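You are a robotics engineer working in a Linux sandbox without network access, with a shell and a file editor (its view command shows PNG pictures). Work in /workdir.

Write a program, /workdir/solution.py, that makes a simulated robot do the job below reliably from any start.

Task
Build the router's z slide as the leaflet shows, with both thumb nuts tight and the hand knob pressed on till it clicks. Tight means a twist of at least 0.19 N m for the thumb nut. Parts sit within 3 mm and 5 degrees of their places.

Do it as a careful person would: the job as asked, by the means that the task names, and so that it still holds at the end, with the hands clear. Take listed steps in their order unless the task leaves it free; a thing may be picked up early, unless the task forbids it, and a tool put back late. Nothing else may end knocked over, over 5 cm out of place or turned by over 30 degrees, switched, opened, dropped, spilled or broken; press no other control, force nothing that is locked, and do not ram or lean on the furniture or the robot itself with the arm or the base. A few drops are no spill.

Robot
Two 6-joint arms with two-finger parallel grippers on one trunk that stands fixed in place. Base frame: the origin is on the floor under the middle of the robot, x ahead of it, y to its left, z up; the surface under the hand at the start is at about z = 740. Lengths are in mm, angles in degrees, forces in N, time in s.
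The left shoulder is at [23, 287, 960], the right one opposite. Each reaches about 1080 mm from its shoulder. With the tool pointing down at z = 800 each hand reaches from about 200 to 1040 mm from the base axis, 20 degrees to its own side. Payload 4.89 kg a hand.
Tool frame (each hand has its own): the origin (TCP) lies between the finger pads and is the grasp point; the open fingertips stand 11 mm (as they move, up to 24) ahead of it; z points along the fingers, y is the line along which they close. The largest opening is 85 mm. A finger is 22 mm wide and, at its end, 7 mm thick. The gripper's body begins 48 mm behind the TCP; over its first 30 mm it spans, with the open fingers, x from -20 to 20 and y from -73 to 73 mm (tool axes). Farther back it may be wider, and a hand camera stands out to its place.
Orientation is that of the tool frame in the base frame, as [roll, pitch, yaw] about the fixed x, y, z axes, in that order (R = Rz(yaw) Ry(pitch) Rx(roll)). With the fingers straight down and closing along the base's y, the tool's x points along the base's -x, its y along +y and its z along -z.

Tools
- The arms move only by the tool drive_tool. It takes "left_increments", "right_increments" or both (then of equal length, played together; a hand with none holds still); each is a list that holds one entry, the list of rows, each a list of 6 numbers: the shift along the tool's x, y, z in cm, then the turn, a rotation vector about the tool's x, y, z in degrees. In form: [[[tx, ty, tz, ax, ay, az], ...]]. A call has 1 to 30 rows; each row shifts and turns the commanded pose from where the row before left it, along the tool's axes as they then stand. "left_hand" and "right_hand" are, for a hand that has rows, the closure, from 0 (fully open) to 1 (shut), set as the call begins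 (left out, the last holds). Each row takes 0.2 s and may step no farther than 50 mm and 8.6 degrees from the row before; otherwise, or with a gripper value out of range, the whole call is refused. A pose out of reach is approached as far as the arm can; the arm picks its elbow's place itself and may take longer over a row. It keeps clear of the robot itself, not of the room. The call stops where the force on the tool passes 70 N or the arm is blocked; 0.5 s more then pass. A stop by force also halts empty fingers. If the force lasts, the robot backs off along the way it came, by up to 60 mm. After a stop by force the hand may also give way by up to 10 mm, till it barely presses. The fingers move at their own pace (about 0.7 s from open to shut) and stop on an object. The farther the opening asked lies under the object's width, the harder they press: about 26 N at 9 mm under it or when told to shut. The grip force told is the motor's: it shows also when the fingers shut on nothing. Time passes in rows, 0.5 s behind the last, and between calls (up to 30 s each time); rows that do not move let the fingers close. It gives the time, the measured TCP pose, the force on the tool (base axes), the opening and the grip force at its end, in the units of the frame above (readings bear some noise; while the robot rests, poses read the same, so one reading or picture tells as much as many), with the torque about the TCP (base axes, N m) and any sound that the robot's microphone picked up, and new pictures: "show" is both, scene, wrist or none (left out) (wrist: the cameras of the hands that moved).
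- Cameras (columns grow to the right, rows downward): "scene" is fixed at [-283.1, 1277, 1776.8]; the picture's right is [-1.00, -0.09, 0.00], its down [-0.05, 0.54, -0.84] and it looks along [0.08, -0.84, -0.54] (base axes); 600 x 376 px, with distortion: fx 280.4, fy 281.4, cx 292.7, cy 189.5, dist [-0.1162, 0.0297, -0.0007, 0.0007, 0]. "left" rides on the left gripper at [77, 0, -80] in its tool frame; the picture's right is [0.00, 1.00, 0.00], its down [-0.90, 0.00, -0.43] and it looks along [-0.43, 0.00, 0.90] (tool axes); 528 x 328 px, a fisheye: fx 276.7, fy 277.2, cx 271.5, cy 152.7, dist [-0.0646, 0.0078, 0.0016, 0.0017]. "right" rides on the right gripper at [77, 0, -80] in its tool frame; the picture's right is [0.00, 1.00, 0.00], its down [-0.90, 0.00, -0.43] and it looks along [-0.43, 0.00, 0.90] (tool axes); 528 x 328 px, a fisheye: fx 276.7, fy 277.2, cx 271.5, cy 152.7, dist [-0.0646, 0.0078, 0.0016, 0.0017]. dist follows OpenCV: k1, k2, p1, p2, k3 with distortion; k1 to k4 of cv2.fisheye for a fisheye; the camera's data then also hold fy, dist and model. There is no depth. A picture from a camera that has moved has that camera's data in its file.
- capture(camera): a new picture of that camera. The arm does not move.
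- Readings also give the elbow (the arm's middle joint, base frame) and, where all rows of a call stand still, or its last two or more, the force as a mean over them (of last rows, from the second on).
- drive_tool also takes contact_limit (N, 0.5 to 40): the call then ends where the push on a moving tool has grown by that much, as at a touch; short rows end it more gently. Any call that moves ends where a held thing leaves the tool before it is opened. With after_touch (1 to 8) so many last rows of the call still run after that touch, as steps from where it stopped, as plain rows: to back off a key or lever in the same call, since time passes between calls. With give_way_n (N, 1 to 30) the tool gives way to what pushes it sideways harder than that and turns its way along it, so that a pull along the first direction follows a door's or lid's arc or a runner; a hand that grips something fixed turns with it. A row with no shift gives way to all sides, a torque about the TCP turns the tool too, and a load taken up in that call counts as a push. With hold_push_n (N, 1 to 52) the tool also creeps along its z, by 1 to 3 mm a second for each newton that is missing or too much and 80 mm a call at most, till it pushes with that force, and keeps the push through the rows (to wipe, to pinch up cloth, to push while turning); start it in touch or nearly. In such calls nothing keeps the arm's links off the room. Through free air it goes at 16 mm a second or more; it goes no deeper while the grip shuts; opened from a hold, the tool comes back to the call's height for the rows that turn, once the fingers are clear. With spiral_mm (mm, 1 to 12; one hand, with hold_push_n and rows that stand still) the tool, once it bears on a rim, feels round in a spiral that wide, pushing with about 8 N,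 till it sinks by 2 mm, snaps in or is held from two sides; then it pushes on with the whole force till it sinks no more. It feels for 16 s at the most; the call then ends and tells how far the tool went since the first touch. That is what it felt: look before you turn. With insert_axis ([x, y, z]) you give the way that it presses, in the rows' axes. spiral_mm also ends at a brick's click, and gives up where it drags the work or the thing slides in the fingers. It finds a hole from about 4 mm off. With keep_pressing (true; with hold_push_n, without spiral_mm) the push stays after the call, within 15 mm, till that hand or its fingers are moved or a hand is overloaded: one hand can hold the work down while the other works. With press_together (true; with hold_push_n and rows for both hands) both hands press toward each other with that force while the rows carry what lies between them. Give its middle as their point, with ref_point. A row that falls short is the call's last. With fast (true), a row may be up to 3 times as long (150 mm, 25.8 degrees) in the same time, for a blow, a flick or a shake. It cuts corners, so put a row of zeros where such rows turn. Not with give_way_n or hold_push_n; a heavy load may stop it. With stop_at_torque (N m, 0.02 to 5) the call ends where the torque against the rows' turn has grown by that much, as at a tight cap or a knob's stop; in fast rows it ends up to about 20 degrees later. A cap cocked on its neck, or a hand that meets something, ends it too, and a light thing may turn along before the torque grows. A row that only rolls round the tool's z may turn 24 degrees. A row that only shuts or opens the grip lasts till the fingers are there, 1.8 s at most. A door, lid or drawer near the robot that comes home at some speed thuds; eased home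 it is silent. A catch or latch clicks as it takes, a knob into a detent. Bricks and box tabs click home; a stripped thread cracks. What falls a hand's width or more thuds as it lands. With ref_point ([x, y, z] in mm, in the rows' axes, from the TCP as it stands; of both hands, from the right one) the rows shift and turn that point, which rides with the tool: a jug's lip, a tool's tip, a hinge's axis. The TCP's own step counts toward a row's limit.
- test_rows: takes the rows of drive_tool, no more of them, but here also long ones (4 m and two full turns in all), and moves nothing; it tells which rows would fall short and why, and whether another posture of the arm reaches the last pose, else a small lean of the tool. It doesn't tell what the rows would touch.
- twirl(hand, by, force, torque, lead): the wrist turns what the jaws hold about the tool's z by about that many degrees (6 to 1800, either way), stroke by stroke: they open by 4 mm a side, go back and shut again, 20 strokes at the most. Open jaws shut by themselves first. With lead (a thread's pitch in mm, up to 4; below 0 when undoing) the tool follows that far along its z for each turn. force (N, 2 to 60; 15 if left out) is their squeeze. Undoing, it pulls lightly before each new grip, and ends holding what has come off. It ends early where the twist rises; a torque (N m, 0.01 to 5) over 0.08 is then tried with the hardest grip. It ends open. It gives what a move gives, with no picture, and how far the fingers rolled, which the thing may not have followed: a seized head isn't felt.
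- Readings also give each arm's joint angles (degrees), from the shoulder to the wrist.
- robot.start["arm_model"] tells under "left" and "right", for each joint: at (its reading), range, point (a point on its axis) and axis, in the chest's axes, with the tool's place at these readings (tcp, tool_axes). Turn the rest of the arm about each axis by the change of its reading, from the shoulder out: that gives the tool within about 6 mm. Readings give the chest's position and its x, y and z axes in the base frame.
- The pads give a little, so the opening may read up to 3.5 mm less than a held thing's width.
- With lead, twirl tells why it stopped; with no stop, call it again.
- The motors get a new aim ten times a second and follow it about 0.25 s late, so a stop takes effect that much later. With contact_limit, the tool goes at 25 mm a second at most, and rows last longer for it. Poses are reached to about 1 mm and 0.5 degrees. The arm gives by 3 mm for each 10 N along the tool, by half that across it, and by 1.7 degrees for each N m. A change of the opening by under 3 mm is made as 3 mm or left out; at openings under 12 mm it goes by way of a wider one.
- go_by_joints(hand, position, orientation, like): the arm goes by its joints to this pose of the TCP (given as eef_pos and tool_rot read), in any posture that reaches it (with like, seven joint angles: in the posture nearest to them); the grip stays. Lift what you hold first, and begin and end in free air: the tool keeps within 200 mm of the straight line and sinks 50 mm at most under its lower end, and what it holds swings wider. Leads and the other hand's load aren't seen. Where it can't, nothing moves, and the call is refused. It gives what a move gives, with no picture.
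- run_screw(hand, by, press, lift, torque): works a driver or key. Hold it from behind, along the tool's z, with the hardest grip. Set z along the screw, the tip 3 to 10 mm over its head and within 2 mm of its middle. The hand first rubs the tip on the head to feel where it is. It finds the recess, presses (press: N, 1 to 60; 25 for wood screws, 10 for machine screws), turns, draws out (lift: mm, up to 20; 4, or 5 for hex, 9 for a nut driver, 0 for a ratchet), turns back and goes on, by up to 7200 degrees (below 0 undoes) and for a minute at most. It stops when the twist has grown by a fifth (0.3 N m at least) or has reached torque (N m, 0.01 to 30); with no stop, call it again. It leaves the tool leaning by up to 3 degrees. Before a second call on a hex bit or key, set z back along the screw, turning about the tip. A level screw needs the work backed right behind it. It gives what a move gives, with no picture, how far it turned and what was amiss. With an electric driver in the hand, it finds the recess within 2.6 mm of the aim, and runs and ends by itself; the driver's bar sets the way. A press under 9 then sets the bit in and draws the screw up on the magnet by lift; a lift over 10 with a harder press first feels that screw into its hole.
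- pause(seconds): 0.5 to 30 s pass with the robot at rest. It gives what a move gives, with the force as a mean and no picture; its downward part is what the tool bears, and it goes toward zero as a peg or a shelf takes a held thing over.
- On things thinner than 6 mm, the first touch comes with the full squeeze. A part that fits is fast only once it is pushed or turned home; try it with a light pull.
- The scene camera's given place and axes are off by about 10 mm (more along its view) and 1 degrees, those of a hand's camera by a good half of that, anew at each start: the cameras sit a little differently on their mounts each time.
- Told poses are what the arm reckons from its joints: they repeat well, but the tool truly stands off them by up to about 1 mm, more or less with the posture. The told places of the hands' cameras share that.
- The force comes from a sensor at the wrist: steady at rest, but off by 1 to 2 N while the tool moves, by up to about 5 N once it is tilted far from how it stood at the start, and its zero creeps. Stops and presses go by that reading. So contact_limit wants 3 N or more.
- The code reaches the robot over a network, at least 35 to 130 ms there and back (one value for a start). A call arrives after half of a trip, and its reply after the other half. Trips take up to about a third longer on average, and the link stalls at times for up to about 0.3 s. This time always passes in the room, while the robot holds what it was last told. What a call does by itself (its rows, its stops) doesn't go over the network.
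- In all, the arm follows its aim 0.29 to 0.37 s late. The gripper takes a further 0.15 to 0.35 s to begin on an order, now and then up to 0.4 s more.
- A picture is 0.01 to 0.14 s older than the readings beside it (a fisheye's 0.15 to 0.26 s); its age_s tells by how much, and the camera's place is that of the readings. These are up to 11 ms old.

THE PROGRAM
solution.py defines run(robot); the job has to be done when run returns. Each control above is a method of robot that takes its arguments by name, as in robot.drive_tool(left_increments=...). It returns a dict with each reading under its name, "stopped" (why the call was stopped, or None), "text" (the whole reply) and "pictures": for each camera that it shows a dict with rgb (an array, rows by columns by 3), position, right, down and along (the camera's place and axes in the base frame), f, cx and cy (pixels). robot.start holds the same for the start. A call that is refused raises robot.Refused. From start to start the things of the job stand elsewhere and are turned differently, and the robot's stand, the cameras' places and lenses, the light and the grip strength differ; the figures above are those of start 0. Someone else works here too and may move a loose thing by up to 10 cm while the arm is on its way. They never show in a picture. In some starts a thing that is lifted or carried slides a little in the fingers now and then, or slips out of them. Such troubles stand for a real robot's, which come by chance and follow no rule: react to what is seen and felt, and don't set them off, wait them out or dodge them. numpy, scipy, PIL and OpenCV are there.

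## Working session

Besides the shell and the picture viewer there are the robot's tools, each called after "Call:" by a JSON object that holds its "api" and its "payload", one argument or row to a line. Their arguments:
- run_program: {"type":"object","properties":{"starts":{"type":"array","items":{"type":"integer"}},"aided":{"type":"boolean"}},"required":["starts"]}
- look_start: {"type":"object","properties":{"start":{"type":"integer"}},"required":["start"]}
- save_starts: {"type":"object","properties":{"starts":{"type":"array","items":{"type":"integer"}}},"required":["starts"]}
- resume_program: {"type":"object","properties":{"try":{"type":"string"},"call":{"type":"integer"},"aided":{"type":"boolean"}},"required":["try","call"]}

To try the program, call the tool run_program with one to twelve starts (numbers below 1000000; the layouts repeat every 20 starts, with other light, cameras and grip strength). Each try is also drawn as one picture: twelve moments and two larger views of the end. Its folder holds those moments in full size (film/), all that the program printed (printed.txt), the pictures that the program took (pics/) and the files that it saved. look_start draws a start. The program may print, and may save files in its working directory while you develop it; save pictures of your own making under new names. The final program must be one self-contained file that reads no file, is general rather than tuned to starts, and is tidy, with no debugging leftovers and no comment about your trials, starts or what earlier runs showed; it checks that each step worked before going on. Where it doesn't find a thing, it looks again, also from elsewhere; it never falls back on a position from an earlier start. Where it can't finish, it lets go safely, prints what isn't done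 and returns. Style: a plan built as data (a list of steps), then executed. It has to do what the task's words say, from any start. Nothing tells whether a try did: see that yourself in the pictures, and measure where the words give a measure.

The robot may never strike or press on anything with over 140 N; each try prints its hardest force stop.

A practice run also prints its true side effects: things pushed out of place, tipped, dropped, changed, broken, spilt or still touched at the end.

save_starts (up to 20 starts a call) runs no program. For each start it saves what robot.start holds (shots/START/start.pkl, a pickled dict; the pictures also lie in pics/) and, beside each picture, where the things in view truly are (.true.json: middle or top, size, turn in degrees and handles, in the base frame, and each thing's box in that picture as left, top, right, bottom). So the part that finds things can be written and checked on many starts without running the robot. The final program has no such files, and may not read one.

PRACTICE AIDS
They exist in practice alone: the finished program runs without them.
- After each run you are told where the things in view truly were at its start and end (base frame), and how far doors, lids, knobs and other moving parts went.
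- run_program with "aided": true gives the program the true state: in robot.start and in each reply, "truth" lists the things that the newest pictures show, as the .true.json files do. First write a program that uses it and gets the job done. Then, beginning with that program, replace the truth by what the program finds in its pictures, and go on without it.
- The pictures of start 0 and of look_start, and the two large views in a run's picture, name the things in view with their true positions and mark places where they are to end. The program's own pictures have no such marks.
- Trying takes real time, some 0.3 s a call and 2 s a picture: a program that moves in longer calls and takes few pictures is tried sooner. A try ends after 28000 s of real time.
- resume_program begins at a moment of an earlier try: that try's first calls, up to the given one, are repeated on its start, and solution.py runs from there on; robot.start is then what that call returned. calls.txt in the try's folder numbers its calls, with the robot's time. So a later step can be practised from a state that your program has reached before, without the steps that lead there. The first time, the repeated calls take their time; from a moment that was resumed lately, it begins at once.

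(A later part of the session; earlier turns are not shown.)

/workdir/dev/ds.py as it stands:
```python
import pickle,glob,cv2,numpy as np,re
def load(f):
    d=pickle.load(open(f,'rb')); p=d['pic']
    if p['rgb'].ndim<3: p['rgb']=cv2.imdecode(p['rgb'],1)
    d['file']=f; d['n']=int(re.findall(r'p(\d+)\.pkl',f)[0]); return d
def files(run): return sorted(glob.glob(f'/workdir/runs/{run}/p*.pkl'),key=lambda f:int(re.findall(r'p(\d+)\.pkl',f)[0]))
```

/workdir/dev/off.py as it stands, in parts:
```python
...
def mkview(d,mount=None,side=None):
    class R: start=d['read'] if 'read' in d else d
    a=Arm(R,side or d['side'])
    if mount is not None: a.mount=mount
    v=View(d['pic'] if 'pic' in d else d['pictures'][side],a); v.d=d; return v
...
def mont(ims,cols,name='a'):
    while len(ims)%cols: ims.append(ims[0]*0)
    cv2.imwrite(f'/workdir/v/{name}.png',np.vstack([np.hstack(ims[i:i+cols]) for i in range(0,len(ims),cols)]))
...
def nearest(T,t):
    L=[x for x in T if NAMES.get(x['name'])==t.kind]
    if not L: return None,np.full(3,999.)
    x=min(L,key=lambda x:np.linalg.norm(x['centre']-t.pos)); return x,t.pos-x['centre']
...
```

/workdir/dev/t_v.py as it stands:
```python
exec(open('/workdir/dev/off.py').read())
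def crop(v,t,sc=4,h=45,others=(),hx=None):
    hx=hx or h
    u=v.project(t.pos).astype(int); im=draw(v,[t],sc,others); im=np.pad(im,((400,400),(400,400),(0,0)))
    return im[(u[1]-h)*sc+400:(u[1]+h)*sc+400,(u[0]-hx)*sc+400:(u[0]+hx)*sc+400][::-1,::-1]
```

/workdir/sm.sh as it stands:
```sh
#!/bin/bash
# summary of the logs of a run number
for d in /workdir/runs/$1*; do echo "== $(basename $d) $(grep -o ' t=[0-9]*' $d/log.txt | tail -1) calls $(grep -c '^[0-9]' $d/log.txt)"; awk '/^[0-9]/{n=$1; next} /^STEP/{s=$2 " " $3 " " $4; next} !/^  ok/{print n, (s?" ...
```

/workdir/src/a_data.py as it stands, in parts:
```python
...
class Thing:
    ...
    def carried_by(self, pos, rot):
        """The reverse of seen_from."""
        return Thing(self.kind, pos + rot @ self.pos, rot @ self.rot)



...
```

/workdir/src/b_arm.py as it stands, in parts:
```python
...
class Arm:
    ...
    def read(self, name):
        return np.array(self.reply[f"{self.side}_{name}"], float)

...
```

Call:
{"api": "run_program", "payload": {
  "starts": [7],
  "aided": true
}}

```text
start 7: the program ran to its end; ended at 1590 s after 599 calls; force stops 0; side effects: none; picture: runs/015_start7/film.png
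truly, at the start (base frame, mm): ball bearing middle [732.0, -100.0, 752.0], turned -79.0 degrees; guide rod middle [745.0, 370.0, 809.0], turned -90.0 degrees; rubber buffer middle [476.0, -37.0, 745.0], turned -12.0 degrees; flanged bush middle [823.0, 16.0, 757.0], turned 179.0 degrees; ball bearing middle [688.0, -111.0, 755.0], turned -83.0 degrees; guide rod middle [745.0, 260.0, 809.0], turned -90.0 degrees; rubber buffer middle [594.0, -241.0, 745.0], turned 141.0 degrees; flanged bush middle [760.0, 43.0, 757.0], turned -35.0 degrees; carriage middle [843.0, 376.0, 754.0], turned -37.0 degrees; lead screw middle [745.0, 315.0, 816.0], turned -90.0 degrees; top bridge middle [560.0, 30.0, 747.0], turned 107.0 degrees; spacer middle [781.0, -16.0, 745.0], turned 168.0 degrees; thumb nut middle [645.0, 224.0, 748.0], turned -173.0 degrees; thumb nut middle [524.0, -175.0, 748.0], turned 19.0 degrees; hand knob middle [519.0, -95.0, 750.0], turned -128.0 degrees
truly, at the end (base frame, mm): guide rod middle [695.0, 134.0, 817.0], turned -121.0 degrees; rubber buffer middle [695.0, 66.0, 779.0], turned 65.0 degrees; flanged bush middle [695.0, 134.0, 803.0], turned -98.0 degrees; ball bearing middle [696.0, 100.0, 878.0], turned -84.0 degrees; guide rod middle [695.0, 66.0, 817.0], turned -146.0 degrees; flanged bush middle [695.0, 66.0, 803.0], turned -57.0 degrees; carriage middle [695.0, 101.0, 798.0], turned -90.0 degrees; lead screw middle [695.0, 100.0, 837.0], turned -89.0 degrees; top bridge middle [696.0, 100.0, 873.0], turned 90.0 degrees; spacer middle [696.0, 100.0, 887.0], turned 167.0 degrees; thumb nut middle [695.0, 38.0, 887.0], turned 151.0 degrees; thumb nut middle [695.0, 162.0, 887.0], turned -14.0 degrees; hand knob middle [695.0, 100.0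, 902.0], turned -128.0 degrees; motor terminal middle [670.0, -649.0, 761.0], turned -90.0 degrees; flat box lid flap middle [670.0, 670.0, 741.0], turned to 0.0 degrees (shut 90.0, open 0.0); motor terminal middle [670.0, -695.0, 761.0], turned -90.0 degrees
truly, parts that move: flat box lid flap turns from 90 (shut) to 0 (open) degrees: 0 at the start, 0 to 0 on the way, 0 at the end; flat box right lid wing turns from 90 (shut) to 0 (open) degrees: 0 at the start, 0 to 0 on the way, 0 at the end
```

```bash
cd /workdir && ./sm.sh 015; grep -v "^[0-9]" runs/015_start7/log.txt | tr -s ' ' | grep "CAL\|CONF\|HELD\|SEAT\|PRESS" | sed 's/ ok //; s/\[ /[/g' | awk '{if($1=="CONF") printf "\n%s %s %s %s %s %s %s | ",$8,$3,$5,$6,$(NF-2),$(NF-1),$NF; else if ($1=="HELD") printf "H %s %s %s | ",$2,$3,$4; else if ($1=="SEAT") printf "S %s %s",$2,$4; else if ($1=="PRESS") printf "P %s | ",$3; else print}'
```

```text
== 015_start7  t=1590 calls 599
215 [carriage ] HELD [-0.1 0.5 2.7] carriage [697.2 101.5 902.9] T1/0 err [ 1.2 0.5 -3.1]
264 [first bush ] WORK True pecks 9 left -12.6
270 PRESS bush 2.5
276 PRESS bush 2.1
309 [second bush ] WORK True pecks 3 left -15.3
440 [first thumb nut] WORK True pecks 3 left -3.1
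508 [spacer ] spacer: the spacer is no longer where it was
516 SEAT 0.73 dz -142.0 None
599 [hand knob ] The z slide is built.
CAL left [2.9 -1.2 -3.9 0.3 0.6 -0.5] base [696.1 101.5 740. ] q 0.74
CAL right [-4. 1.5 -0.9 -0. 0.3 -0.1] base [694.5 100.1 740. ] q 0.76

] 0.68 [-0.2 -0. [-0.7 0.5 -0.5] | H [-0.2 -0.1 -0.2] | P 0.6 | S 0.49 2.0
] 0.55 [0. 0.1 [1.1 1.9 -0.8] | H [0.2 0.5 0.1] | P 1.2 | S 0.63 -0.7
] 0.57 [0.1 -0.4 1.6 -1. ] | H [0.4 0.2 0.2] | P 1.0 | S 0.57 -0.7
] 0.75 [-1.7 -1.5 -0.2 0. ] | H [-0.2 -0. -0.1] | S 0.41 0.5
] 0.74 [-0. -0.2 -0.6 -0. ] | H [-0.1 0. -0.1] | S 0.44 0.4
] 0.53 [0. -0.3 1.4 0. ] | H [-0.1 0.5 2.7] | S 0.52 0.7
] 0.61 [0.3 -0.3 [1.4 1. 0.5] | H [0.5 0.3 0.4] | P 2.5 | P 2.1 | S 0.71 1.4
] 0.74 [-1.9 -1.3 [-0.6 0. 0.6] | H [0.5 -0.1 0.3] | P 1.3 | S 0.71 0.9
] 0.63 [0.3 -0.3 [1.5 1.3 -0.5] | H [0.1 0.4 0.1] | P 1.4 | S 0.53 -0.1
] 0.67 [0.1 -0.5 1.6 0. ] | H [0.4 0.4 0.3] | P 1.3 | S 0.69 -0.1
] 0.69 [0.4 0.2 [-0. 0.9 -0.5] | H [0.6 0. 0.5] | P 0.3 | S 0.59 1.9
] 0.66 [-0.4 -0.1 [1.2 1.2 -0.5] | H [0.1 0.1 0.1] | P 1.7 | S 0.64 -5.5
] 0.74 [-0.1 -0.2 [-0.8 -0.4 -0.5] | H [0. -0.1 0. | P 1.3 | S 0.65 -4.2S 0.73 -142.0
] 0.68 [0.1 0.1 0.7 -0. ] | H [-0. 0.1 -0. | P 0.4 | S 0.47 0.0
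] 0.55 [0.2 -0.2 [-0.3 -0.6 -0.1] | H [0.3 0. 0.2] | P -0.5 | S 0.50 0.1
```

```bash
cd /workdir && awk '/^STEP spacer/{p=1} p' runs/015_start7/log.txt | grep -v "^[0-9]* [lr] drive" | head -14 | cut -c1-200; python3 - <<'E'
exec(open('/workdir/dev/ds.py').read())
for f in files('015_start7'):
    d=load(f)
    if 496<d['n']<520: print(d['n'],[t['centre'] for t in d['truth'] if t['name']=='spacer'],end='; ')
E
```

```text
STEP spacer
497 l PIC look_at examine new
500 l PIC look_at examine new
503 l PIC look_at examine new
  ok EXAM 0.73 spacer [782.8 -14.  745. ] T0/0 err [1.8 2.  0. ]
  ok MOVE right pick [782.8 -14.  766.8  30.    0. ] gap 28 place [694.5 100.1 908.8  30.    0. ] final True cost 4.7
508 r PIC confirm new take
spacer: the spacer is no longer where it was
512 l PIC look_at over_seat new
514 l PIC look_at over_seat new
516 l PIC look_at over_seat new
  SEAT 0.73 dz -142.0 None
518 l PIC look_at look_round survey
520 l PIC look_at look_round survey
497 [[781.0, -16.0, 745.0]]; 500 [[781.0, -16.0, 745.0]]; 503 [[781.0, -16.0, 745.0]]; 508 [[781.0, -16.0, 745.0]]; 512 [[781.0, -16.0, 745.0]]; 514 [[781.0, -16.0, 745.0]]; 516 [[781.0, -16.0, 745.0]]; 518 [[781.0, -16.0, 745.0]]; 
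```

Call:
{"api": "run_program", "payload": {
  "starts": [0,1,2,3,5,8],
  "aided": true
}}

```text
start 0: the program ran to its end; ended at 2835 s after 1299 calls; force stops 0; side effects: none; picture: runs/016_start0/film.png
truly, at the start (base frame, mm): ball bearing middle [783.0, -206.0, 755.0], turned -83.0 degrees; guide rod middle [845.0, 270.0, 809.0], turned -90.0 degrees; rubber buffer middle [881.0, 42.0, 745.0], turned -39.0 degrees; flanged bush middle [991.0, -247.0, 757.0], turned -39.0 degrees; ball bearing middle [827.0, -178.0, 752.0], turned -86.0 degrees; guide rod middle [845.0, 160.0, 809.0], turned -90.0 degrees; rubber buffer middle [792.0, -262.0, 753.0], turned 91.0 degrees; flanged bush middle [691.0, -72.0, 757.0], turned 165.0 degrees; carriage middle [716.0, 241.0, 754.0], turned 9.0 degrees; lead screw middle [845.0, 215.0, 816.0], turned -90.0 degrees; top bridge middle [653.0, 48.0, 747.0], turned 11.0 degrees; spacer middle [685.0, -126.0, 745.0], turned -65.0 degrees; thumb nut middle [660.0, -209.0, 748.0], turned -152.0 degrees; thumb nut middle [627.0, -21.0, 748.0], turned 125.0 degrees; hand knob middle [870.0, -14.0, 750.0], turned -6.0 degrees
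truly, at the end (base frame, mm): ball bearing middle [795.0, -1.0, 878.0], turned -85.0 degrees; guide rod middle [795.0, 34.0, 817.0], turned 180.0 degrees; rubber buffer middle [795.0, -35.0, 779.0], turned -59.0 degrees; flanged bush middle [795.0, -35.0, 803.0], turned -117.0 degrees; guide rod middle [795.0, -34.0, 817.0], turned 179.0 degrees; flanged bush middle [795.0, 33.0, 803.0], turned 43.0 degrees; carriage middle [795.0, -1.0, 798.0], turned 90.0 degrees; lead screw middle [795.0, 0.0, 837.0], turned -90.0 degrees; top bridge middle [796.0, -1.0, 873.0], turned 90.0 degrees; spacer middle [795.0, -1.0, 887.0], turned -65.0 degrees; thumb nut middle [795.0, 62.0, 887.0], turned 175.0 degrees; hand knob middle [795.0, 0.0, 902.0], turned -6.0 degrees; flat box right lid wing middle [668.0, 664.0, 741.0], turned to 0.0 degrees (shut 90.0, open 0.0)
truly, parts that move: flat box right lid wing turns from 90 (shut) to 0 (open) degrees: 0 at the start, 0 to 0 on the way, 0 at the end; flat box lid flap turns from 90 (shut) to 0 (open) degrees: 0 at the start, 0 to 0 on the way, 0 at the end; flat box left lid wing turns from 90 (shut) to 0 (open) degrees: 0 at the start, 0 to 0 on the way, 0 at the end; flat box lid turns from 90 (shut) to 0 (open) degrees: 0 at the start, 0 to 0 on the way, 0 at the end; flat box left back ear turns from 90 (shut) to 0 (open) degrees: 0 at the start, 0 to 0 on the way, 0 at the end; flat box back wall turns from 90 (shut) to 0 (open) degrees: -0 at the start, -0 to -0 on the way, -0 at the end; flat box right back ear turns from 90 (shut) to 0 (open) degrees: 0 at the start, 0 to 0 on the way, 0 at the end

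start 1: the program ran to its end; ended at 1436 s after 681 calls; force stops 0; side effects: none; picture: runs/016_start1/film.png
truly, at the start (base frame, mm): ball bearing middle [589.0, -178.0, 752.0], turned -77.0 degrees; guide rod middle [645.0, 270.0, 809.0], turned -90.0 degrees; rubber buffer middle [442.0, -275.0, 745.0], turned -133.0 degrees; flanged bush middle [673.0, -57.0, 757.0], turned 175.0 degrees; ball bearing middle [640.0, -160.0, 760.0], turned -90.0 degrees; guide rod middle [645.0, 160.0, 809.0], turned -90.0 degrees; rubber buffer middle [498.0, -13.0, 745.0], turned -92.0 degrees; flanged bush middle [407.0, -333.0, 757.0], turned -105.0 degrees; carriage middle [549.0, 251.0, 754.0], turned 166.0 degrees; lead screw middle [645.0, 215.0, 816.0], turned -90.0 degrees; top bridge middle [474.0, 140.0, 747.0], turned -160.0 degrees; spacer middle [387.0, -17.0, 745.0], turned -16.0 degrees; thumb nut middle [565.0, -109.0, 748.0], turned -131.0 degrees; thumb nut middle [535.0, -267.0, 748.0], turned 133.0 degrees; hand knob middle [349.0, 43.0, 750.0], turned 117.0 degrees; slide leaflet middle [859.0, -8.0, 873.0], turned -80.0 degrees
truly, at the end (base frame, mm): ball bearing middle [595.0, 0.0, 879.0], turned -83.0 degrees; guide rod middle [595.0, 34.0, 817.0], turned -180.0 degrees; flanged bush middle [595.0, -34.0, 803.0], turned -134.0 degrees; guide rod middle [595.0, -34.0, 817.0], turned 180.0 degrees; flanged bush middle [595.0, 34.0, 803.0], turned -180.0 degrees; carriage middle [595.0, 0.0, 798.0], turned 90.0 degrees; lead screw middle [595.0, 0.0, 837.0], turned -90.0 degrees; top bridge middle [595.0, 0.0, 873.0], turned -90.0 degrees; spacer middle [387.0, -17.0, 745.0], turned -16.0 degrees; thumb nut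 middle [565.0, -109.0, 748.0], turned -131.0 degrees; thumb nut middle [535.0, -267.0, 748.0], turned 133.0 degrees; hand knob middle [349.0, 43.0, 750.0], turned 117.0 degrees; flat box lid flap middle [570.0, 570.0, 741.0], turned to 0.0 degrees (shut 90.0, open 0.0); flat box right lid wing middle [468.0, 664.0, 741.0], turned to 0.0 degrees (shut 90.0, open 0.0); flat box lid middle [570.0, 667.0, 741.0], turned to 0.0 degrees (shut 90.0, open 0.0); motor terminal middle [570.0, -749.0, 761.0], turned -90.0 degrees
truly, parts that move: flat box lid flap turns from 90 (shut) to 0 (open) degrees: 0 at the start, 0 to 0 on the way, 0 at the end; flat box lid turns from 90 (shut) to 0 (open) degrees: 0 at the start, 0 to 0 on the way, 0 at the end; flat box left lid wing turns from 90 (shut) to 0 (open) degrees: 0 at the start, 0 to 0 on the way, 0 at the end; flat box right lid wing turns from 90 (shut) to 0 (open) degrees: 0 at the start, 0 to 0 on the way, 0 at the end; flat box back wall turns from 90 (shut) to 0 (open) degrees: -0 at the start, -0 to -0 on the way, -0 at the end; flat box right back ear turns from 90 (shut) to 0 (open) degrees: 0 at the start, 0 to 0 on the way, 0 at the end

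start 2: the program ran to its end; ended at 2558 s after 1223 calls; force stops 0; side effects: none; picture: runs/016_start2/film.png
truly, at the start (base frame, mm): ball bearing middle [692.0, -210.0, 754.0], turned -80.0 degrees; guide rod middle [745.0, 270.0, 809.0], turned -90.0 degrees; rubber buffer middle [900.0, -281.0, 745.0], turned 44.0 degrees; flanged bush middle [785.0, -322.0, 757.0], turned -3.0 degrees; ball bearing middle [720.0, -155.0, 752.0], turned -91.0 degrees; guide rod middle [745.0, 160.0, 809.0], turned -90.0 degrees; rubber buffer middle [755.0, -73.0, 745.0], turned -89.0 degrees; flanged bush middle [781.0, -19.0, 757.0], turned -153.0 degrees; carriage middle [520.0, -30.0, 754.0], turned 169.0 degrees; lead screw middle [745.0, 215.0, 816.0], turned -90.0 degrees; top bridge middle [824.0, 124.0, 747.0], turned 89.0 degrees; spacer middle [614.0, -86.0, 745.0], turned -109.0 degrees; thumb nut middle [655.0, 112.0, 748.0], turned -126.0 degrees; thumb nut middle [820.0, -159.0, 748.0], turned 164.0 degrees; hand knob middle [528.0, -316.0, 750.0], turned 72.0 degrees
truly, at the end (base frame, mm): ball bearing middle [692.0, -210.0, 754.0], turned -80.0 degrees; guide rod middle [695.0, 33.0, 817.0], turned 168.0 degrees; flanged bush middle [695.0, 33.0, 804.0], turned -90.0 degrees; guide rod middle [695.0, -35.0, 817.0], turned -169.0 degrees; flanged bush middle [695.0, -35.0, 803.0], turned -131.0 degrees; carriage middle [695.0, -1.0, 798.0], turned 90.0 degrees; lead screw middle [534.0, 0.0, 749.0], turned -98.0 degrees; top bridge middle [824.0, 124.0, 747.0], turned 89.0 degrees; spacer middle [632.0, -95.0, 745.0], turned -95.0 degrees; thumb nut middle [655.0, 112.0, 748.0], turned -126.0 degrees; thumb nut middle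 [820.0, -159.0, 748.0], turned 164.0 degrees; hand knob middle [528.0, -316.0, 750.0], turned 72.0 degrees; flat box right lid wing middle [568.0, 664.0, 741.0], turned to 0.0 degrees (shut 90.0, open 0.0); flat box lid flap middle [670.0, 570.0, 741.0], turned to 0.0 degrees (shut 90.0, open 0.0); flat box lid middle [670.0, 667.0, 741.0], turned to 0.0 degrees (shut 90.0, open 0.0); flat box right back ear middle [558.0, 770.0, 741.0], turned to 0.0 degrees (shut 90.0, open 0.0)
truly, parts that move: flat box right lid wing turns from 90 (shut) to 0 (open) degrees: 0 at the start, 0 to 0 on the way, 0 at the end; flat box lid flap turns from 90 (shut) to 0 (open) degrees: 0 at the start, 0 to 0 on the way, 0 at the end; flat box lid turns from 90 (shut) to 0 (open) degrees: 0 at the start, 0 to 0 on the way, 0 at the end; flat box left lid wing turns from 90 (shut) to 0 (open) degrees: 0 at the start, 0 to 0 on the way, 0 at the end; flat box right back ear turns from 90 (shut) to 0 (open) degrees: 0 at the start, 0 to 0 on the way, 0 at the end

start 3: the program ran to its end; ended at 1973 s after 979 calls; force stops 0; side effects: none; picture: runs/016_start3/film.png
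truly, at the start (base frame, mm): ball bearing middle [785.0, -126.0, 755.0], turned -83.0 degrees; guide rod middle [845.0, 320.0, 809.0], turned -90.0 degrees; rubber buffer middle [597.0, 136.0, 745.0], turned -100.0 degrees; flanged bush middle [687.0, 1.0, 757.0], turned 56.0 degrees; ball bearing middle [838.0, -125.0, 756.0], turned -84.0 degrees; guide rod middle [845.0, 210.0, 809.0], turned -90.0 degrees; rubber buffer middle [653.0, 100.0, 745.0], turned -6.0 degrees; flanged bush middle [880.0, -19.0, 757.0], turned -150.0 degrees; carriage middle [708.0, 195.0, 754.0], turned -80.0 degrees; lead screw middle [845.0, 265.0, 816.0], turned -90.0 degrees; top bridge middle [610.0, 306.0, 747.0], turned -109.0 degrees; spacer middle [646.0, 48.0, 745.0], turned -137.0 degrees; thumb nut middle [794.0, -280.0, 748.0], turned -52.0 degrees; thumb nut middle [664.0, -211.0, 748.0], turned -119.0 degrees; hand knob middle [640.0, -142.0, 750.0], turned -5.0 degrees
truly, at the end (base frame, mm): ball bearing middle [807.0, -170.0, 752.0], turned -82.0 degrees; guide rod middle [795.0, 84.0, 817.0], turned -143.0 degrees; rubber buffer middle [795.0, 16.0, 789.0], turned 163.0 degrees; flanged bush middle [687.0, 1.0, 757.0], turned 56.0 degrees; ball bearing middle [795.0, 50.0, 773.0], turned -113.0 degrees; guide rod middle [795.0, 16.0, 817.0], turned -146.0 degrees; rubber buffer middle [795.0, 16.0, 779.0], turned -129.0 degrees; flanged bush middle [880.0, -19.0, 757.0], turned -150.0 degrees; carriage middle [708.0, 195.0, 754.0], turned -80.0 degrees; lead screw middle [845.0, 265.0, 816.0], turned -90.0 degrees; top bridge middle [610.0, 306.0, 747.0], turned -109.0 degrees; spacer middle [646.0, 48.0, 745.0], turned -137.0 degrees; thumb nut middle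 [794.0, -280.0, 748.0], turned -52.0 degrees; thumb nut middle [664.0, -211.0, 748.0], turned -119.0 degrees; hand knob middle [640.0, -142.0, 750.0], turned -5.0 degrees
truly, parts that move: flat box right lid wing turns from 90 (shut) to 0 (open) degrees: 0 at the start, 0 to 0 on the way, 0 at the end; flat box lid flap turns from 90 (shut) to 0 (open) degrees: 0 at the start, 0 to 0 on the way, 0 at the end; flat box left lid wing turns from 90 (shut) to 0 (open) degrees: 0 at the start, 0 to 0 on the way, 0 at the end; flat box lid turns from 90 (shut) to 0 (open) degrees: 0 at the start, 0 to 0 on the way, 0 at the end

start 5: the program ran to its end; ended at 1618 s after 663 calls; force stops 0; side effects: none; picture: runs/016_start5/film.png
truly, at the start (base frame, mm): ball bearing middle [730.0, -160.0, 760.0], turned -90.0 degrees; guide rod middle [795.0, 270.0, 809.0], turned -90.0 degrees; rubber buffer middle [885.0, -75.0, 745.0], turned 5.0 degrees; flanged bush middle [632.0, -165.0, 750.0], turned -108.0 degrees; ball bearing middle [778.0, -192.0, 752.0], turned -99.0 degrees; guide rod middle [795.0, 160.0, 809.0], turned -90.0 degrees; rubber buffer middle [706.0, -345.0, 745.0], turned 102.0 degrees; flanged bush middle [838.0, -75.0, 757.0], turned -135.0 degrees; carriage middle [597.0, 193.0, 754.0], turned -82.0 degrees; lead screw middle [795.0, 215.0, 816.0], turned -90.0 degrees; top bridge middle [616.0, 22.0, 747.0], turned 179.0 degrees; spacer middle [613.0, -132.0, 745.0], turned 70.0 degrees; thumb nut middle [674.0, 112.0, 748.0], turned 11.0 degrees; thumb nut middle [539.0, -72.0, 748.0], turned -86.0 degrees; hand knob middle [709.0, 176.0, 750.0], turned -32.0 degrees
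truly, at the end (base frame, mm): guide rod middle [745.0, 34.0, 817.0], turned -169.0 degrees; flanged bush middle [745.0, 34.0, 803.0], turned 69.0 degrees; ball bearing middle [745.0, 0.0, 878.0], turned -96.0 degrees; guide rod middle [745.0, -34.0, 817.0], turned -169.0 degrees; flanged bush middle [745.0, -34.0, 803.0], turned -71.0 degrees; carriage middle [745.0, 0.0, 798.0], turned -90.0 degrees; lead screw middle [745.0, 0.0, 837.0], turned -90.0 degrees; top bridge middle [745.0, 0.0, 873.0], turned 90.0 degrees; spacer middle [745.0, 0.0, 887.0], turned 70.0 degrees; thumb nut middle [745.0, -62.0, 887.0], turned -21.0 degrees; thumb nut middle [745.0, 62.0, 887.0], turned -116.0 degrees; hand knob middle [745.0, 0.0, 902.0], turned -33.0 degrees; flat box right lid wing middle [618.0, 664.0, 741.0], turned to 0.0 degrees (shut 90.0, open 0.0); flat box lid flap middle [720.0, 570.0, 741.0], turned to 0.0 degrees (shut 90.0, open 0.0)
truly, parts that move: flat box right lid wing turns from 90 (shut) to 0 (open) degrees: 0 at the start, 0 to 0 on the way, 0 at the end; flat box lid flap turns from 90 (shut) to 0 (open) degrees: 0 at the start, 0 to 0 on the way, 0 at the end; flat box right back ear turns from 90 (shut) to 0 (open) degrees: 0 at the start, 0 to 0 on the way, 0 at the end; flat box lid turns from 90 (shut) to 0 (open) degrees: 0 at the start, 0 to 0 on the way, 0 at the end

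start 8: the program ran to its end; ended at 1650 s after 795 calls; force stops 0; side effects: none; picture: runs/016_start8/film.png
truly, at the start (base frame, mm): ball bearing middle [741.0, -196.0, 752.0], turned -86.0 degrees; guide rod middle [795.0, 270.0, 809.0], turned -90.0 degrees; rubber buffer middle [562.0, -242.0, 745.0], turned 68.0 degrees; flanged bush middle [605.0, -241.0, 757.0], turned 103.0 degrees; ball bearing middle [790.0, -160.0, 760.0], turned -90.0 degrees; guide rod middle [795.0, 160.0, 809.0], turned -90.0 degrees; rubber buffer middle [623.0, -175.0, 745.0], turned 159.0 degrees; flanged bush middle [891.0, -143.0, 757.0], turned -93.0 degrees; carriage middle [622.0, 89.0, 754.0], turned 0.0 degrees; lead screw middle [795.0, 215.0, 816.0], turned -90.0 degrees; top bridge middle [658.0, 222.0, 747.0], turned 156.0 degrees; spacer middle [632.0, -136.0, 745.0], turned 34.0 degrees; thumb nut middle [816.0, 12.0, 748.0], turned 158.0 degrees; thumb nut middle [545.0, 22.0, 748.0], turned 87.0 degrees; hand knob middle [653.0, -43.0, 750.0], turned -7.0 degrees
truly, at the end (base frame, mm): ball bearing middle [744.0, 0.0, 879.0], turned -90.0 degrees; guide rod middle [745.0, 34.0, 817.0], turned -179.0 degrees; flanged bush middle [745.0, 34.0, 803.0], turned 28.0 degrees; guide rod middle [745.0, -34.0, 817.0], turned 179.0 degrees; flanged bush middle [745.0, -34.0, 803.0], turned 176.0 degrees; carriage middle [744.0, 0.0, 798.0], turned 90.0 degrees; lead screw middle [745.0, 0.0, 837.0], turned -90.0 degrees; top bridge middle [744.0, -1.0, 873.0], turned 90.0 degrees; spacer middle [632.0, -136.0, 745.0], turned 34.0 degrees; thumb nut middle [816.0, 12.0, 748.0], turned 158.0 degrees; thumb nut middle [545.0, 22.0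, 748.0], turned 87.0 degrees; hand knob middle [653.0, -43.0, 750.0], turned -7.0 degrees; flat box lid flap middle [720.0, 570.0, 741.0], turned to 0.0 degrees (shut 90.0, open 0.0)
truly, parts that move: flat box right lid wing turns from 90 (shut) to 0 (open) degrees: 0 at the start, 0 to 0 on the way, 0 at the end; flat box lid flap turns from 90 (shut) to 0 (open) degrees: 0 at the start, 0 to 0 on the way, 0 at the end; flat box right back ear turns from 90 (shut) to 0 (open) degrees: 0 at the start, 0 to 0 on the way, 0 at the end; flat box left lid wing turns from 90 (shut) to 0 (open) degrees: 0 at the start, 0 to 0 on the way, 0 at the end; flat box lid turns from 90 (shut) to 0 (open) degrees: 0 at the start, 0 to 0 on the way, 0 at the end
```

```bash
cd /workdir; ./sm.sh 016 140 30 | grep -v "SEAT 0.[0-9]* dz -[0-9][0-9]"
```

```text
== 016_start0  t=2835 calls 1299
238 [first bush ] EXAM 0.11 bush [692.1 -72.7 756.7] T0/83 err [61.1 0.3 6.7]
263 WORK True pecks 3 left -15.5
284 [second bush ] EXAM 0.07 bush [825.6 557.4 757.5] T180/0 err [ 30.6 592.4 -46.5]
293 EXAM 0.15 bush [719. 558.7 749.8] T85/0 err [-76. 593.7 -54.2]
320 MOVE right pick [607. -74.7 766.8 0.8 36. ] gap 34 place [616.6 163.1 783.9 -30. -47. ] final False cost 11.7
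372 [lead screw ] EXAM 0.41 screw [844.7 213. 816. ] T0/0 err [-0.3 -2. -0. ]
570 [hand knob ] EXAM 0.00 knob [870.4 -15.5 750. ] T0
595 EXAM 0.00 knob [870.5 -15.5 750. ] T0/0 err [ 0.5 -1.5 0. ]
621 EXAM 0.00 knob [870. -15.1 750. ] T0
633 EXAM 0.00 knob [1051.5 454.4 759. ] T90/0 err [181.5 468.4 9. ]
640 EXAM 0.00 knob [990.6 454.2 759. ] T90/0 err [120.6 468.2 9. ]
657 hand knob: no knob was found that a hand can take
687 EXAM 0.00 knob [871.1 -15.4 750. ] T0
713 EXAM 0.00 knob [870.8 -15.3 750. ] T0/0 err [ 0.8 -1.3 0. ]
723 EXAM 0.00 knob [949. 464. 759.] T96
731 EXAM 0.00 knob [1002.9 448.4 759. ] T90/0 err [132.9 462.4 9. ]
755 EXAM 0.00 knob [870.4 -15.4 750. ] T0/0 err [ 0.4 -1.4 0. ]
768 hand knob: the fingers met something on the way down to the knob
800 EXAM 0.00 knob [870.8 -15.4 750. ] T0
826 EXAM 0.00 knob [870.4 -15.7 750. ] T0/0 err [ 0.4 -1.7 0. ]
837 EXAM 0.00 knob [995.1 412.9 758.5] T96/0 err [125.1 426.9 8.5]
844 EXAM 0.00 knob [933.2 434.2 759. ] T92
869 EXAM 0.00 knob [870.5 -15.6 750. ] T0
887 hand knob: no knob was found that a hand can take
917 EXAM 0.00 knob [870.5 -15.7 750. ] T0/0 err [ 0.5 -1.7 0. ]
928 EXAM 0.00 knob [1010.9 382.6 759. ] T90/0 err [140.9 396.6 9. ]
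952 EXAM 0.00 knob [870.1 -15.4 750. ] T0
== 016_start1  t=1435 calls 681
393 [first thumb nut] MOVE right pick [ 564.5 -111.8 769.2 90. 8. ] gap 38 place [ 429.9 -130.8 769.2 15. 8. ] final False cost 12.1
399 first thumb nut: the fingers met something on the way down to the nut
433 MOVE right pick [ 564.5 -111.7 769.2 90. 8. ] gap 38 place [ 429.9 -130.8 769.2 15. 8. ] final False cost 16.1
439 first thumb nut: the fingers met something on the way down to the nut
473 MOVE right pick [ 564.5 -111.9 769.2 90. 8. ] gap 38 place [ 429.9 -130.8 769.2 15. 8. ] final False cost 20.1
479 first thumb nut: the fingers met something on the way down to the nut
513 MOVE right pick [ 564.6 -111.6 769.2 90. 8. ] gap 38 place [ 429.9 -130.8 769.2 15. 8. ] final False cost 24.1
519 first thumb nut: the fingers met something on the way down to the nut
553 MOVE right pick [ 564.4 -111.8 769.2 90. 8. ] gap 38 place [ 429.9 -130.8 769.2 15. 8. ] final False cost 28.1
559 first thumb nut: the fingers met something on the way down to the nut
593 MOVE right pick [ 564.6 -111.6 769.2 90. 8. ] gap 38 place [ 429.9 -130.8 769.2 15. 8. ] final False cost 32.1
599 first thumb nut: the fingers met something on the way down to the nut
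633 MOVE right pick [ 564.5 -111.6 769.2 90. 8. ] gap 38 place [ 429.9 -130.8 769.2 15. 8. ] final False cost 36.1
639 first thumb nut: the fingers met something on the way down to the nut
673 MOVE right pick [ 564.5 -111.9 769.2 90. 8. ] gap 38 place [ 429.9 -130.8 769.2 15. 8. ] final False cost 40.1
679 first thumb nut: the fingers met something on the way down to the nut
679 Stopped: too many tries. Not done: first thumb nut, second thumb nut, spacer, hand knob.
== 016_start2  t=2557 calls 1223
92 [first guide rod] HELD [-7.6 -0.4 8.6] rod [692.8 -42.2 839.9] T2/0 err [ -0.2 -7.2 -10.1]
114 WORK True pecks 10 left -10.0
139 [second guide rod] second guide rod: stopped in row 24 (left hand): the held thing left the tool
148 SEAT 0.23 dz 17.4 None
173 EXAM 0.23 rod [603.1 -38.3 742.2] T87/90 err [-1.9 -0.3 -2.8]
180 EXAM 0.26 rod [606.5 -39.1 745. ] T90/90 err [ 1.5 -1.1 -0. ]
186 EXAM 0.23 rod [609.8 -37.8 744.8] T89/90 err [ 4.8 0.2 -0.2]
211 EXAM 0.42 rod [603.2 -36.1 746.3] T90/90 err [-1.8 1.9 1.3]
231 PRESS rod -4.5
237 PRESS rod -7.2
237 second guide rod: the rod is felt -7 mm over its seat
254 second guide rod: the rod is not seen in its place
390 [first bush ] WORK True pecks 8 left -15.3
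426 [second bush ] WORK True pecks 3 left -15.5
453 [lead screw ] HELD [-8.2 -0.1 8.6] screw [701.6 1. 885.7] T1/8 err [-0.4 -0. 5.7]
469 WORK True pecks 7 left -0.5
475 PRESS screw -5.2
481 PRESS screw -8.9
481 lead screw: the screw is felt -9 mm over its seat
516 NO MOVE
543 NO MOVE
561 MISSING 1
578 lead screw: no screw was found that a hand can take
612 NO MOVE
639 NO MOVE
666 NO MOVE
684 lead screw: no screw was found that a hand can take
== 016_start3  t=1973 calls 979
55 [lower bearing ] lower bearing: the bearing is no longer where it was
147 [first guide rod] first guide rod: the rod is not seen in its place
211 [first buffer ] HELD [-6. 0. 4.6] buffer [795.2 8.8 892.4] T2/1 err [ 0.2 -5.2 -4.6]
313 WORK False pecks 50 left 22.1
323 SEAT 0.16 dz 99.2 None
323 first buffer: the buffer is not seen in its place
331 SEAT 0.15 dz 99.2 None
349 MISSING 1
369 HELD [-6.5 0. 4.5] buffer [796.4 7.4 892.2] T1/1 err [ 0.4 -4.6 -4.8]
371 first buffer: stopped in row 7 (left hand): the held thing left the tool
385 SEAT 0.19 dz 98.8 None
403 MISSING 1
425 HELD [-4.7 -0.1 3.5] buffer [794.8 9.9 893.8] T1/0 err [ 0.8 -5.1 -3.2]
627 WORK True pecks 100 left -12.4
632 first buffer: the buffer is not seen in its place
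644 NO MOVE
662 MISSING 2
679 MISSING 2
696 MISSING 3
696 first buffer: no buffer was found that a hand can take
709 NO MOVE
727 MISSING 2
744 MISSING 2
761 MISSING 2
761 first buffer: no buffer was found that a hand can take
774 NO MOVE
782 EXAM 0.00 buffer [1015. 488.5 750. ] T90/0 err [220. 472.5 -29. ]
799 MISSING 2
817 MISSING 2
== 016_start5  t=1617 calls 663
92 [first guide rod] HELD [-2.9 -0.9 -0. ] rod [742.4 -38.8 848.3] T0/0 err [-0.6 -1.8 -0.7]
257 [first bush ] WORK True pecks 8 left -14.7
276 [second bush ] MOVE right pick [ 646.5 -193.9 762.5 -63.6 -60. ] gap 34 place [545. 161.1 791.4 -7.5 23. ] final False cost 8.0
413 WORK False pecks 51 left 28.5
472 [top bridge ] HELD [-2.8 -0.9 0.1] bridge [742.8 -4.8 926.3] T1/0 err [-1.2 -1.8 0.3]
546 [first thumb nut] WORK True pecks 4 left -2.9
663 [hand knob ] The z slide is built.
== 016_start8  t=1650 calls 795
95 [first guide rod] HELD [-7.4 -0.1 0.7] rod [743.4 -41.5 848. ] T0/0 err [ 0.4 -6.5 -2. ]
173 WORK True pecks 38 left -10.0
201 [second guide rod] HELD [-4.7 0. -0.1] rod [743.4 29.6 849.1] T0/1 err [ 0.4 -3.4 -0.9]
215 WORK True pecks 6 left -10.0
274 [second buffer ] second buffer: stopped in row 4 (right hand): the held thing left the tool
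475 [top bridge ] HELD [-1.2 -1.3 -0.8] bridge [741.9 -1.7 926.5] T0/0 err [-1.1 0.3 1.5]
503 [upper bearing ] upper bearing: the jaws do not hold the bearing
564 [first thumb nut] first thumb nut: a pose was out of reach
565 first thumb nut: a pose was out of reach
572 SEAT 0.00 dz None None
601 first thumb nut: the fingers met something on the way down to the nut
640 first thumb nut: the fingers met something on the way down to the nut
677 first thumb nut: the fingers met something on the way down to the nut
716 first thumb nut: the fingers met something on the way down to the nut
753 first thumb nut: the fingers met something on the way down to the nut
792 first thumb nut: the fingers met something on the way down to the nut
792 Stopped: too many tries. Not done: first thumb nut, second thumb nut, spacer, hand knob.
```

```bash
cd /workdir && cat >> dev/off.py <<'E'
def lv(run,n):
    d=load(f'/workdir/runs/{run}/p{n}.pkl'); return mkview(d,d['state']['mount'])
def held_pics(runs):
    for run in runs:
        for f in files(run):
            d=pickle.load(open(f,'rb'))
            if 'check_held' in d['by']: yield run,lv(run,int(re.findall(r'p(\d+)\.pkl',f)[0]))
E
cat > /tmp/a.py <<'E'
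exec(open('/workdir/dev/t_v.py').read())
ims=[]
for run,n in (('016_start2',92),('016_start2',453),('016_start3',211),('016_start3',369),('016_start8',95),('016_start8',201),('016_start5',92),('016_start5',472)):
    v=lv(run,n); g=Thing(*v.d['state']['held']).carried_by(*v.tool); x,d=nearest(v.d['truth'],g)
    print(run,n,g.kind,(-d@v.tool[1]).round(1),x['tilt'],round(g.tilt,1),v.opening,v.arm.mount.round(1))
    ims.append(crop(v,g,3,75,(),60))
mont(ims,4)
E
python3 /tmp/a.py
```

```text
016_start2 92 rod [-0.4 -0.2 -1.6] 0 0.4 10.1 [-1.7  0.1 -4.8 -0.4  0.4 -0.4]
016_start2 453 screw [-8.7 -0.1 14.3] 8 0.2 7.9 [-1.7  0.1 -4.8 -0.4  0.4 -0.4]
016_start3 211 buffer [-0.9  0.5  0. ] 1 0.1 17.6 [-2.5 -1.4  6.2 -0.4 -0.2  0.5]
016_start3 369 buffer [-1.9  0.2 -0.3] 1 0.1 17.6 [-2.5 -1.4  6.2 -0.4 -0.2  0.5]
016_start8 95 rod [-0.9 -0.5 -1.3] 0 0.3 10.0 [  1.1   2.1 -15.4   0.3   0.9   0.2]
016_start8 201 rod [-1.3 -0.4 -1.1] 1 0.5 10.0 [  1.1   2.1 -15.4   0.3   0.9   0.2]
016_start5 92 rod [-1.2 -0.  -0.7] 0 0.3 9.9 [ 3.6  2.6 17.1  0.1  0.2 -0.4]
016_start5 472 bridge [-1.   0.3  0.3] 0 0.3 40.0 [ 3.6  2.6 17.1  0.1  0.2 -0.4]
```

View /workdir/v/a.png

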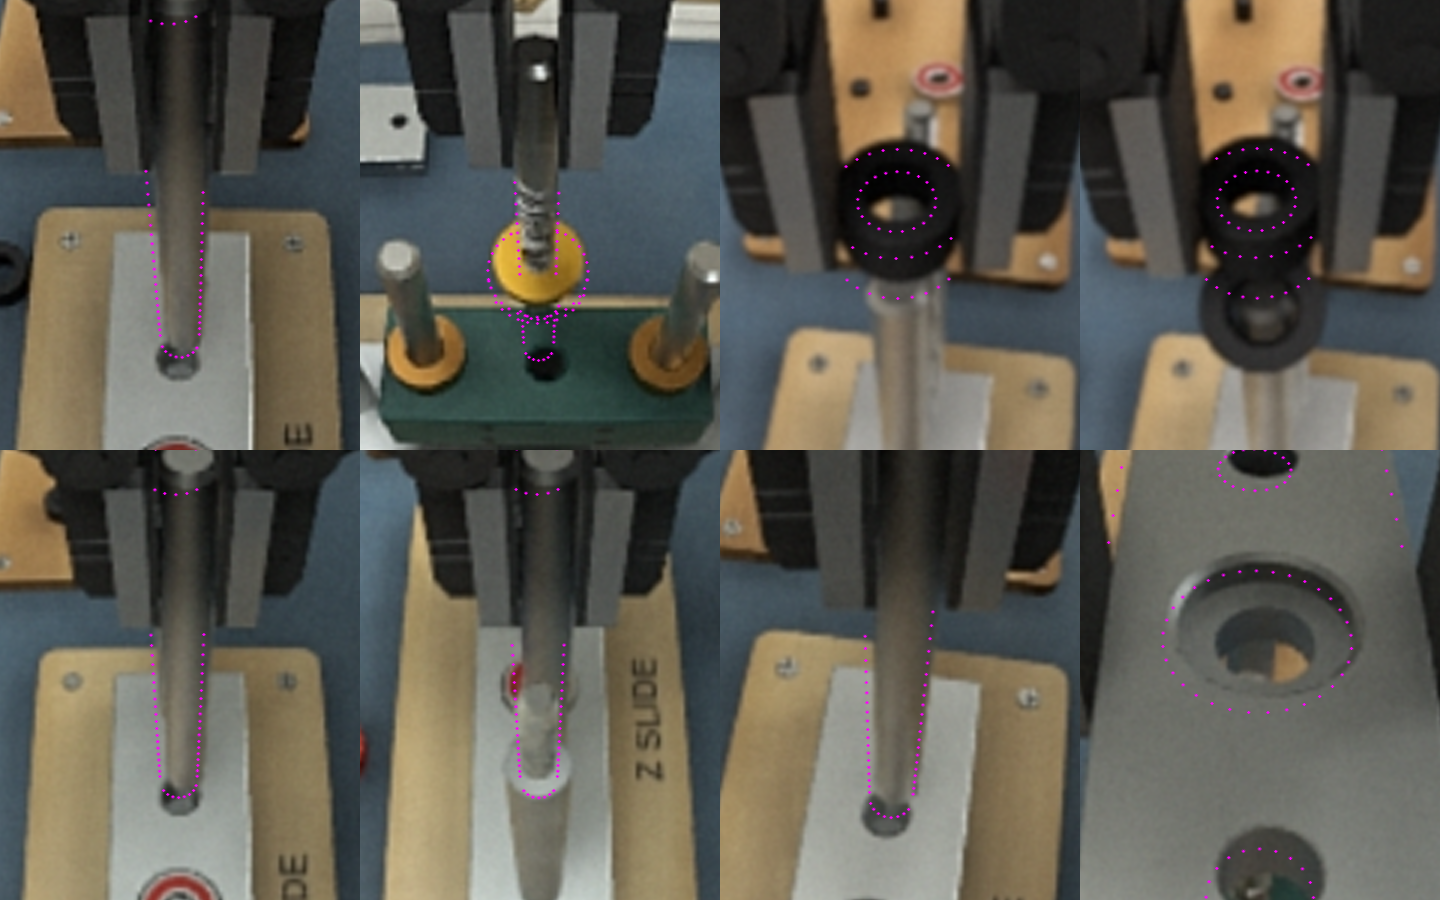

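```bash
cd /workdir && sed -n '/^394 /,/^399 /p' runs/016_start1/log.txt | cut -c1-220; echo; sed -n '/^561 /,/^565 /p;/^596 /,/^601 /p' runs/016_start8/log.txt | cut -c1-220; grep MOVE runs/016_start8/log.txt | tail -7 | head -3; echo; python3 - <<'E'
import re,glob
for d in sorted(glob.glob('/workdir/runs/01[56]*')):
    out=[];cur=None
    for l in open(d+'/log.txt'):
        if l.startswith('STEP'): name=l.split()[-1][:3]
        if 'HELD' in l: cur=[]
        elif 'WORK' in l:
            if len(cur)>1 or (cur and float(l.split()[-1])>0): out.append(name+':'+' '.join(cur[:3]+['..']*(len(cur)>5)+cur[3:][-2:]))
            cur=None
        elif cur is not None and 'TOUCH' in l: cur.append(re.search(r' p=\[.*?,.*?,(.*?)\]',l)[1][:3])
    print(d[-6:],' | '.join(out))
E
```

```text
394 r drive d=[-0.2,-0.1,-1.6] n=2 -> t=849.7 p=[531.1,-99.2,867.1] r=[179.8,7.6,165.0] f=[1.0,0.4,0.4] w=84.8 g=0.1 
395 r drive hand=0.55 d=[-17.3,-25.3,3.9] n=23 -> t=855.1 p=[564.6,-110.9,864.9] r=[-179.9,7.7,-90.1] f=[0.9,0.4,0.4] w=37.9 g=0.1 
396 r drive d=[7.9,0.0,55.0] n=6 -> t=857.0 p=[564.7,-111.5,810.0] r=[180.0,7.7,-90.1] f=[1.2,0.9,0.2] w=37.9 g=0.1 [nut [565,-109,748] -131/0] 
397 r PIC confirm new take
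  ok CONF q 0.84 shift [ 0.  0. -0.] nut [ 564.5 -108.5  747.5] T0/0 err [-0.5  0.5 -0.5]
398 r drive d=[1.1,0.0,8.0] n=2 -> t=858.3 p=[564.8,-111.3,801.9] r=[180.0,7.7,-90.1] f=[0.8,0.7,0.5] w=37.9 g=0.0 [nut [565,-109,748] -131/0] 
399 r drive contact_limit=7 d=[4.6,0.1,32.2] n=10 -> t=860.2 p=[564.6,-111.3,790.1] r=[-179.9,8.3,-90.1] f=[1.5,0.8,1.8] w=37.9 g=0.1 [nut [565,-109,748] -131/0] stopped in row 6 (right hand): TOUCH

561 r PIC look_at examine new
562 r drive hand=0.0 d=[-70.3,22.0,103.3] n=12 -> t=1156.8 p=[819.6,11.5,841.5] r=[-179.7,-7.6,179.9] f=[-0.3,0.2,0.6] w=85.1 g=0.1 
563 r PIC look_at examine new
564 r drive d=[11.3,-0.0,-87.6] n=7 -> t=1159.0 p=[819.4,10.4,915.0] r=[179.7,-7.3,180.0] f=[-0.3,0.0,-0.6] w=85.1 g=0.0 [bearing [745,-1,879] -91/0] right hand out of reach,approached as far as the arm can: row 6 (row 6
first thumb nut: a pose was out of reach
565 r drive d=[1.9,0.1,-14.9] n=2 -> t=1160.1 p=[818.1,9.9,922.8] r=[179.7,-7.2,180.0] f=[-0.1,0.2,0.0] w=85.1 g=0.0 [bearing [745,-1,879] -91/0] right hand out of reach,approached as far as the arm can: row 1 (row 1: jo
596 l PIC look_at examine new
  ok EXAM 0.77 nut [814.8  11.3 747.5] T0/0 err [-1.2 -0.7 -0.5]
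  ok MOVE left pick [ 814.8   11.3  767.9 -157.5    0. ] gap 38 place [ 743.5  -62.3  913.4 -157.5    0. ] final True cost 9.4
597 l drive hand=0.55 d=[-35.4,45.3,18.6] n=23 -> t=1221.9 p=[815.0,11.1,930.2] r=[179.5,0.0,22.5] f=[-0.1,0.4,2.3] w=38.1 g=0.1 [bearing [745,-1,879] -91/0] 
598 l drive d=[-0.0,-0.1,121.6] n=12 -> t=1225.0 p=[814.8,11.1,808.2] r=[-180.0,-0.3,22.5] f=[0.1,-0.1,2.5] w=38.1 g=0.0 [nut [816,12,748] 158/0] 
599 l PIC confirm new take
  ok CONF q 0.81 shift [-1.  -0.3  0. ] nut [813.8  11.  747.5] T0/0 err [-2.2 -1.  -0.5]
600 l drive d=[-1.1,-0.1,8.0] n=2 -> t=1226.3 p=[813.5,10.8,799.9] r=[-180.0,-0.2,22.5] f=[-0.1,-1.0,2.4] w=38.1 g=0.1 [nut [816,12,748] 158/0] 
601 l drive contact_limit=7 d=[0.1,-0.0,32.4] n=10 -> t=1227.7 p=[813.9,10.7,795.8] r=[-180.0,0.1,22.5] f=[0.4,-0.6,3.4] w=38.1 g=0.0 [nut [816,12,748] 158/0] stopped in row 4 (left hand): TOUCH
  ok MOVE right pick [ 738.2 -190.5  773.4   82.5    0. ] gap 34 place [743.1   0.5 900.4  82.5   0. ] final True cost 4.3
  ok MOVE left pick [ 814.8   11.3  767.9 -157.5    0. ] gap 38 place [ 743.5  -62.3  913.4 -157.5    0. ] final True cost 9.4
  ok MOVE right pick [814.8  11.4 767.9 157.5   0. ] gap 38 place [743.1 -61.5 913.4 157.5   0. ] final True cost 9.5

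start7 bus:861 860 862 .. 860 839 | bus:860 860 | nut:918 918 919 914
start0 bus:861 861 | kno:934 933 934 .. 931 933
start1 
start2 rod:888 888 888 .. 888 888 | bus:860 860 861 .. 860 860 | bus:860 860 | scr:950 950 949 .. 907 906
start3 buf:899 899 898 .. 899 898 | buf:900 901 899 .. 877 862
start5 bus:859 859 860 .. 859 859 | bus:873 873 873 .. 879 880 | nut:918 918 919 920 914
start8 rod:889 889 889 .. 889 889 | rod:889 889 889 .. 889 889
```

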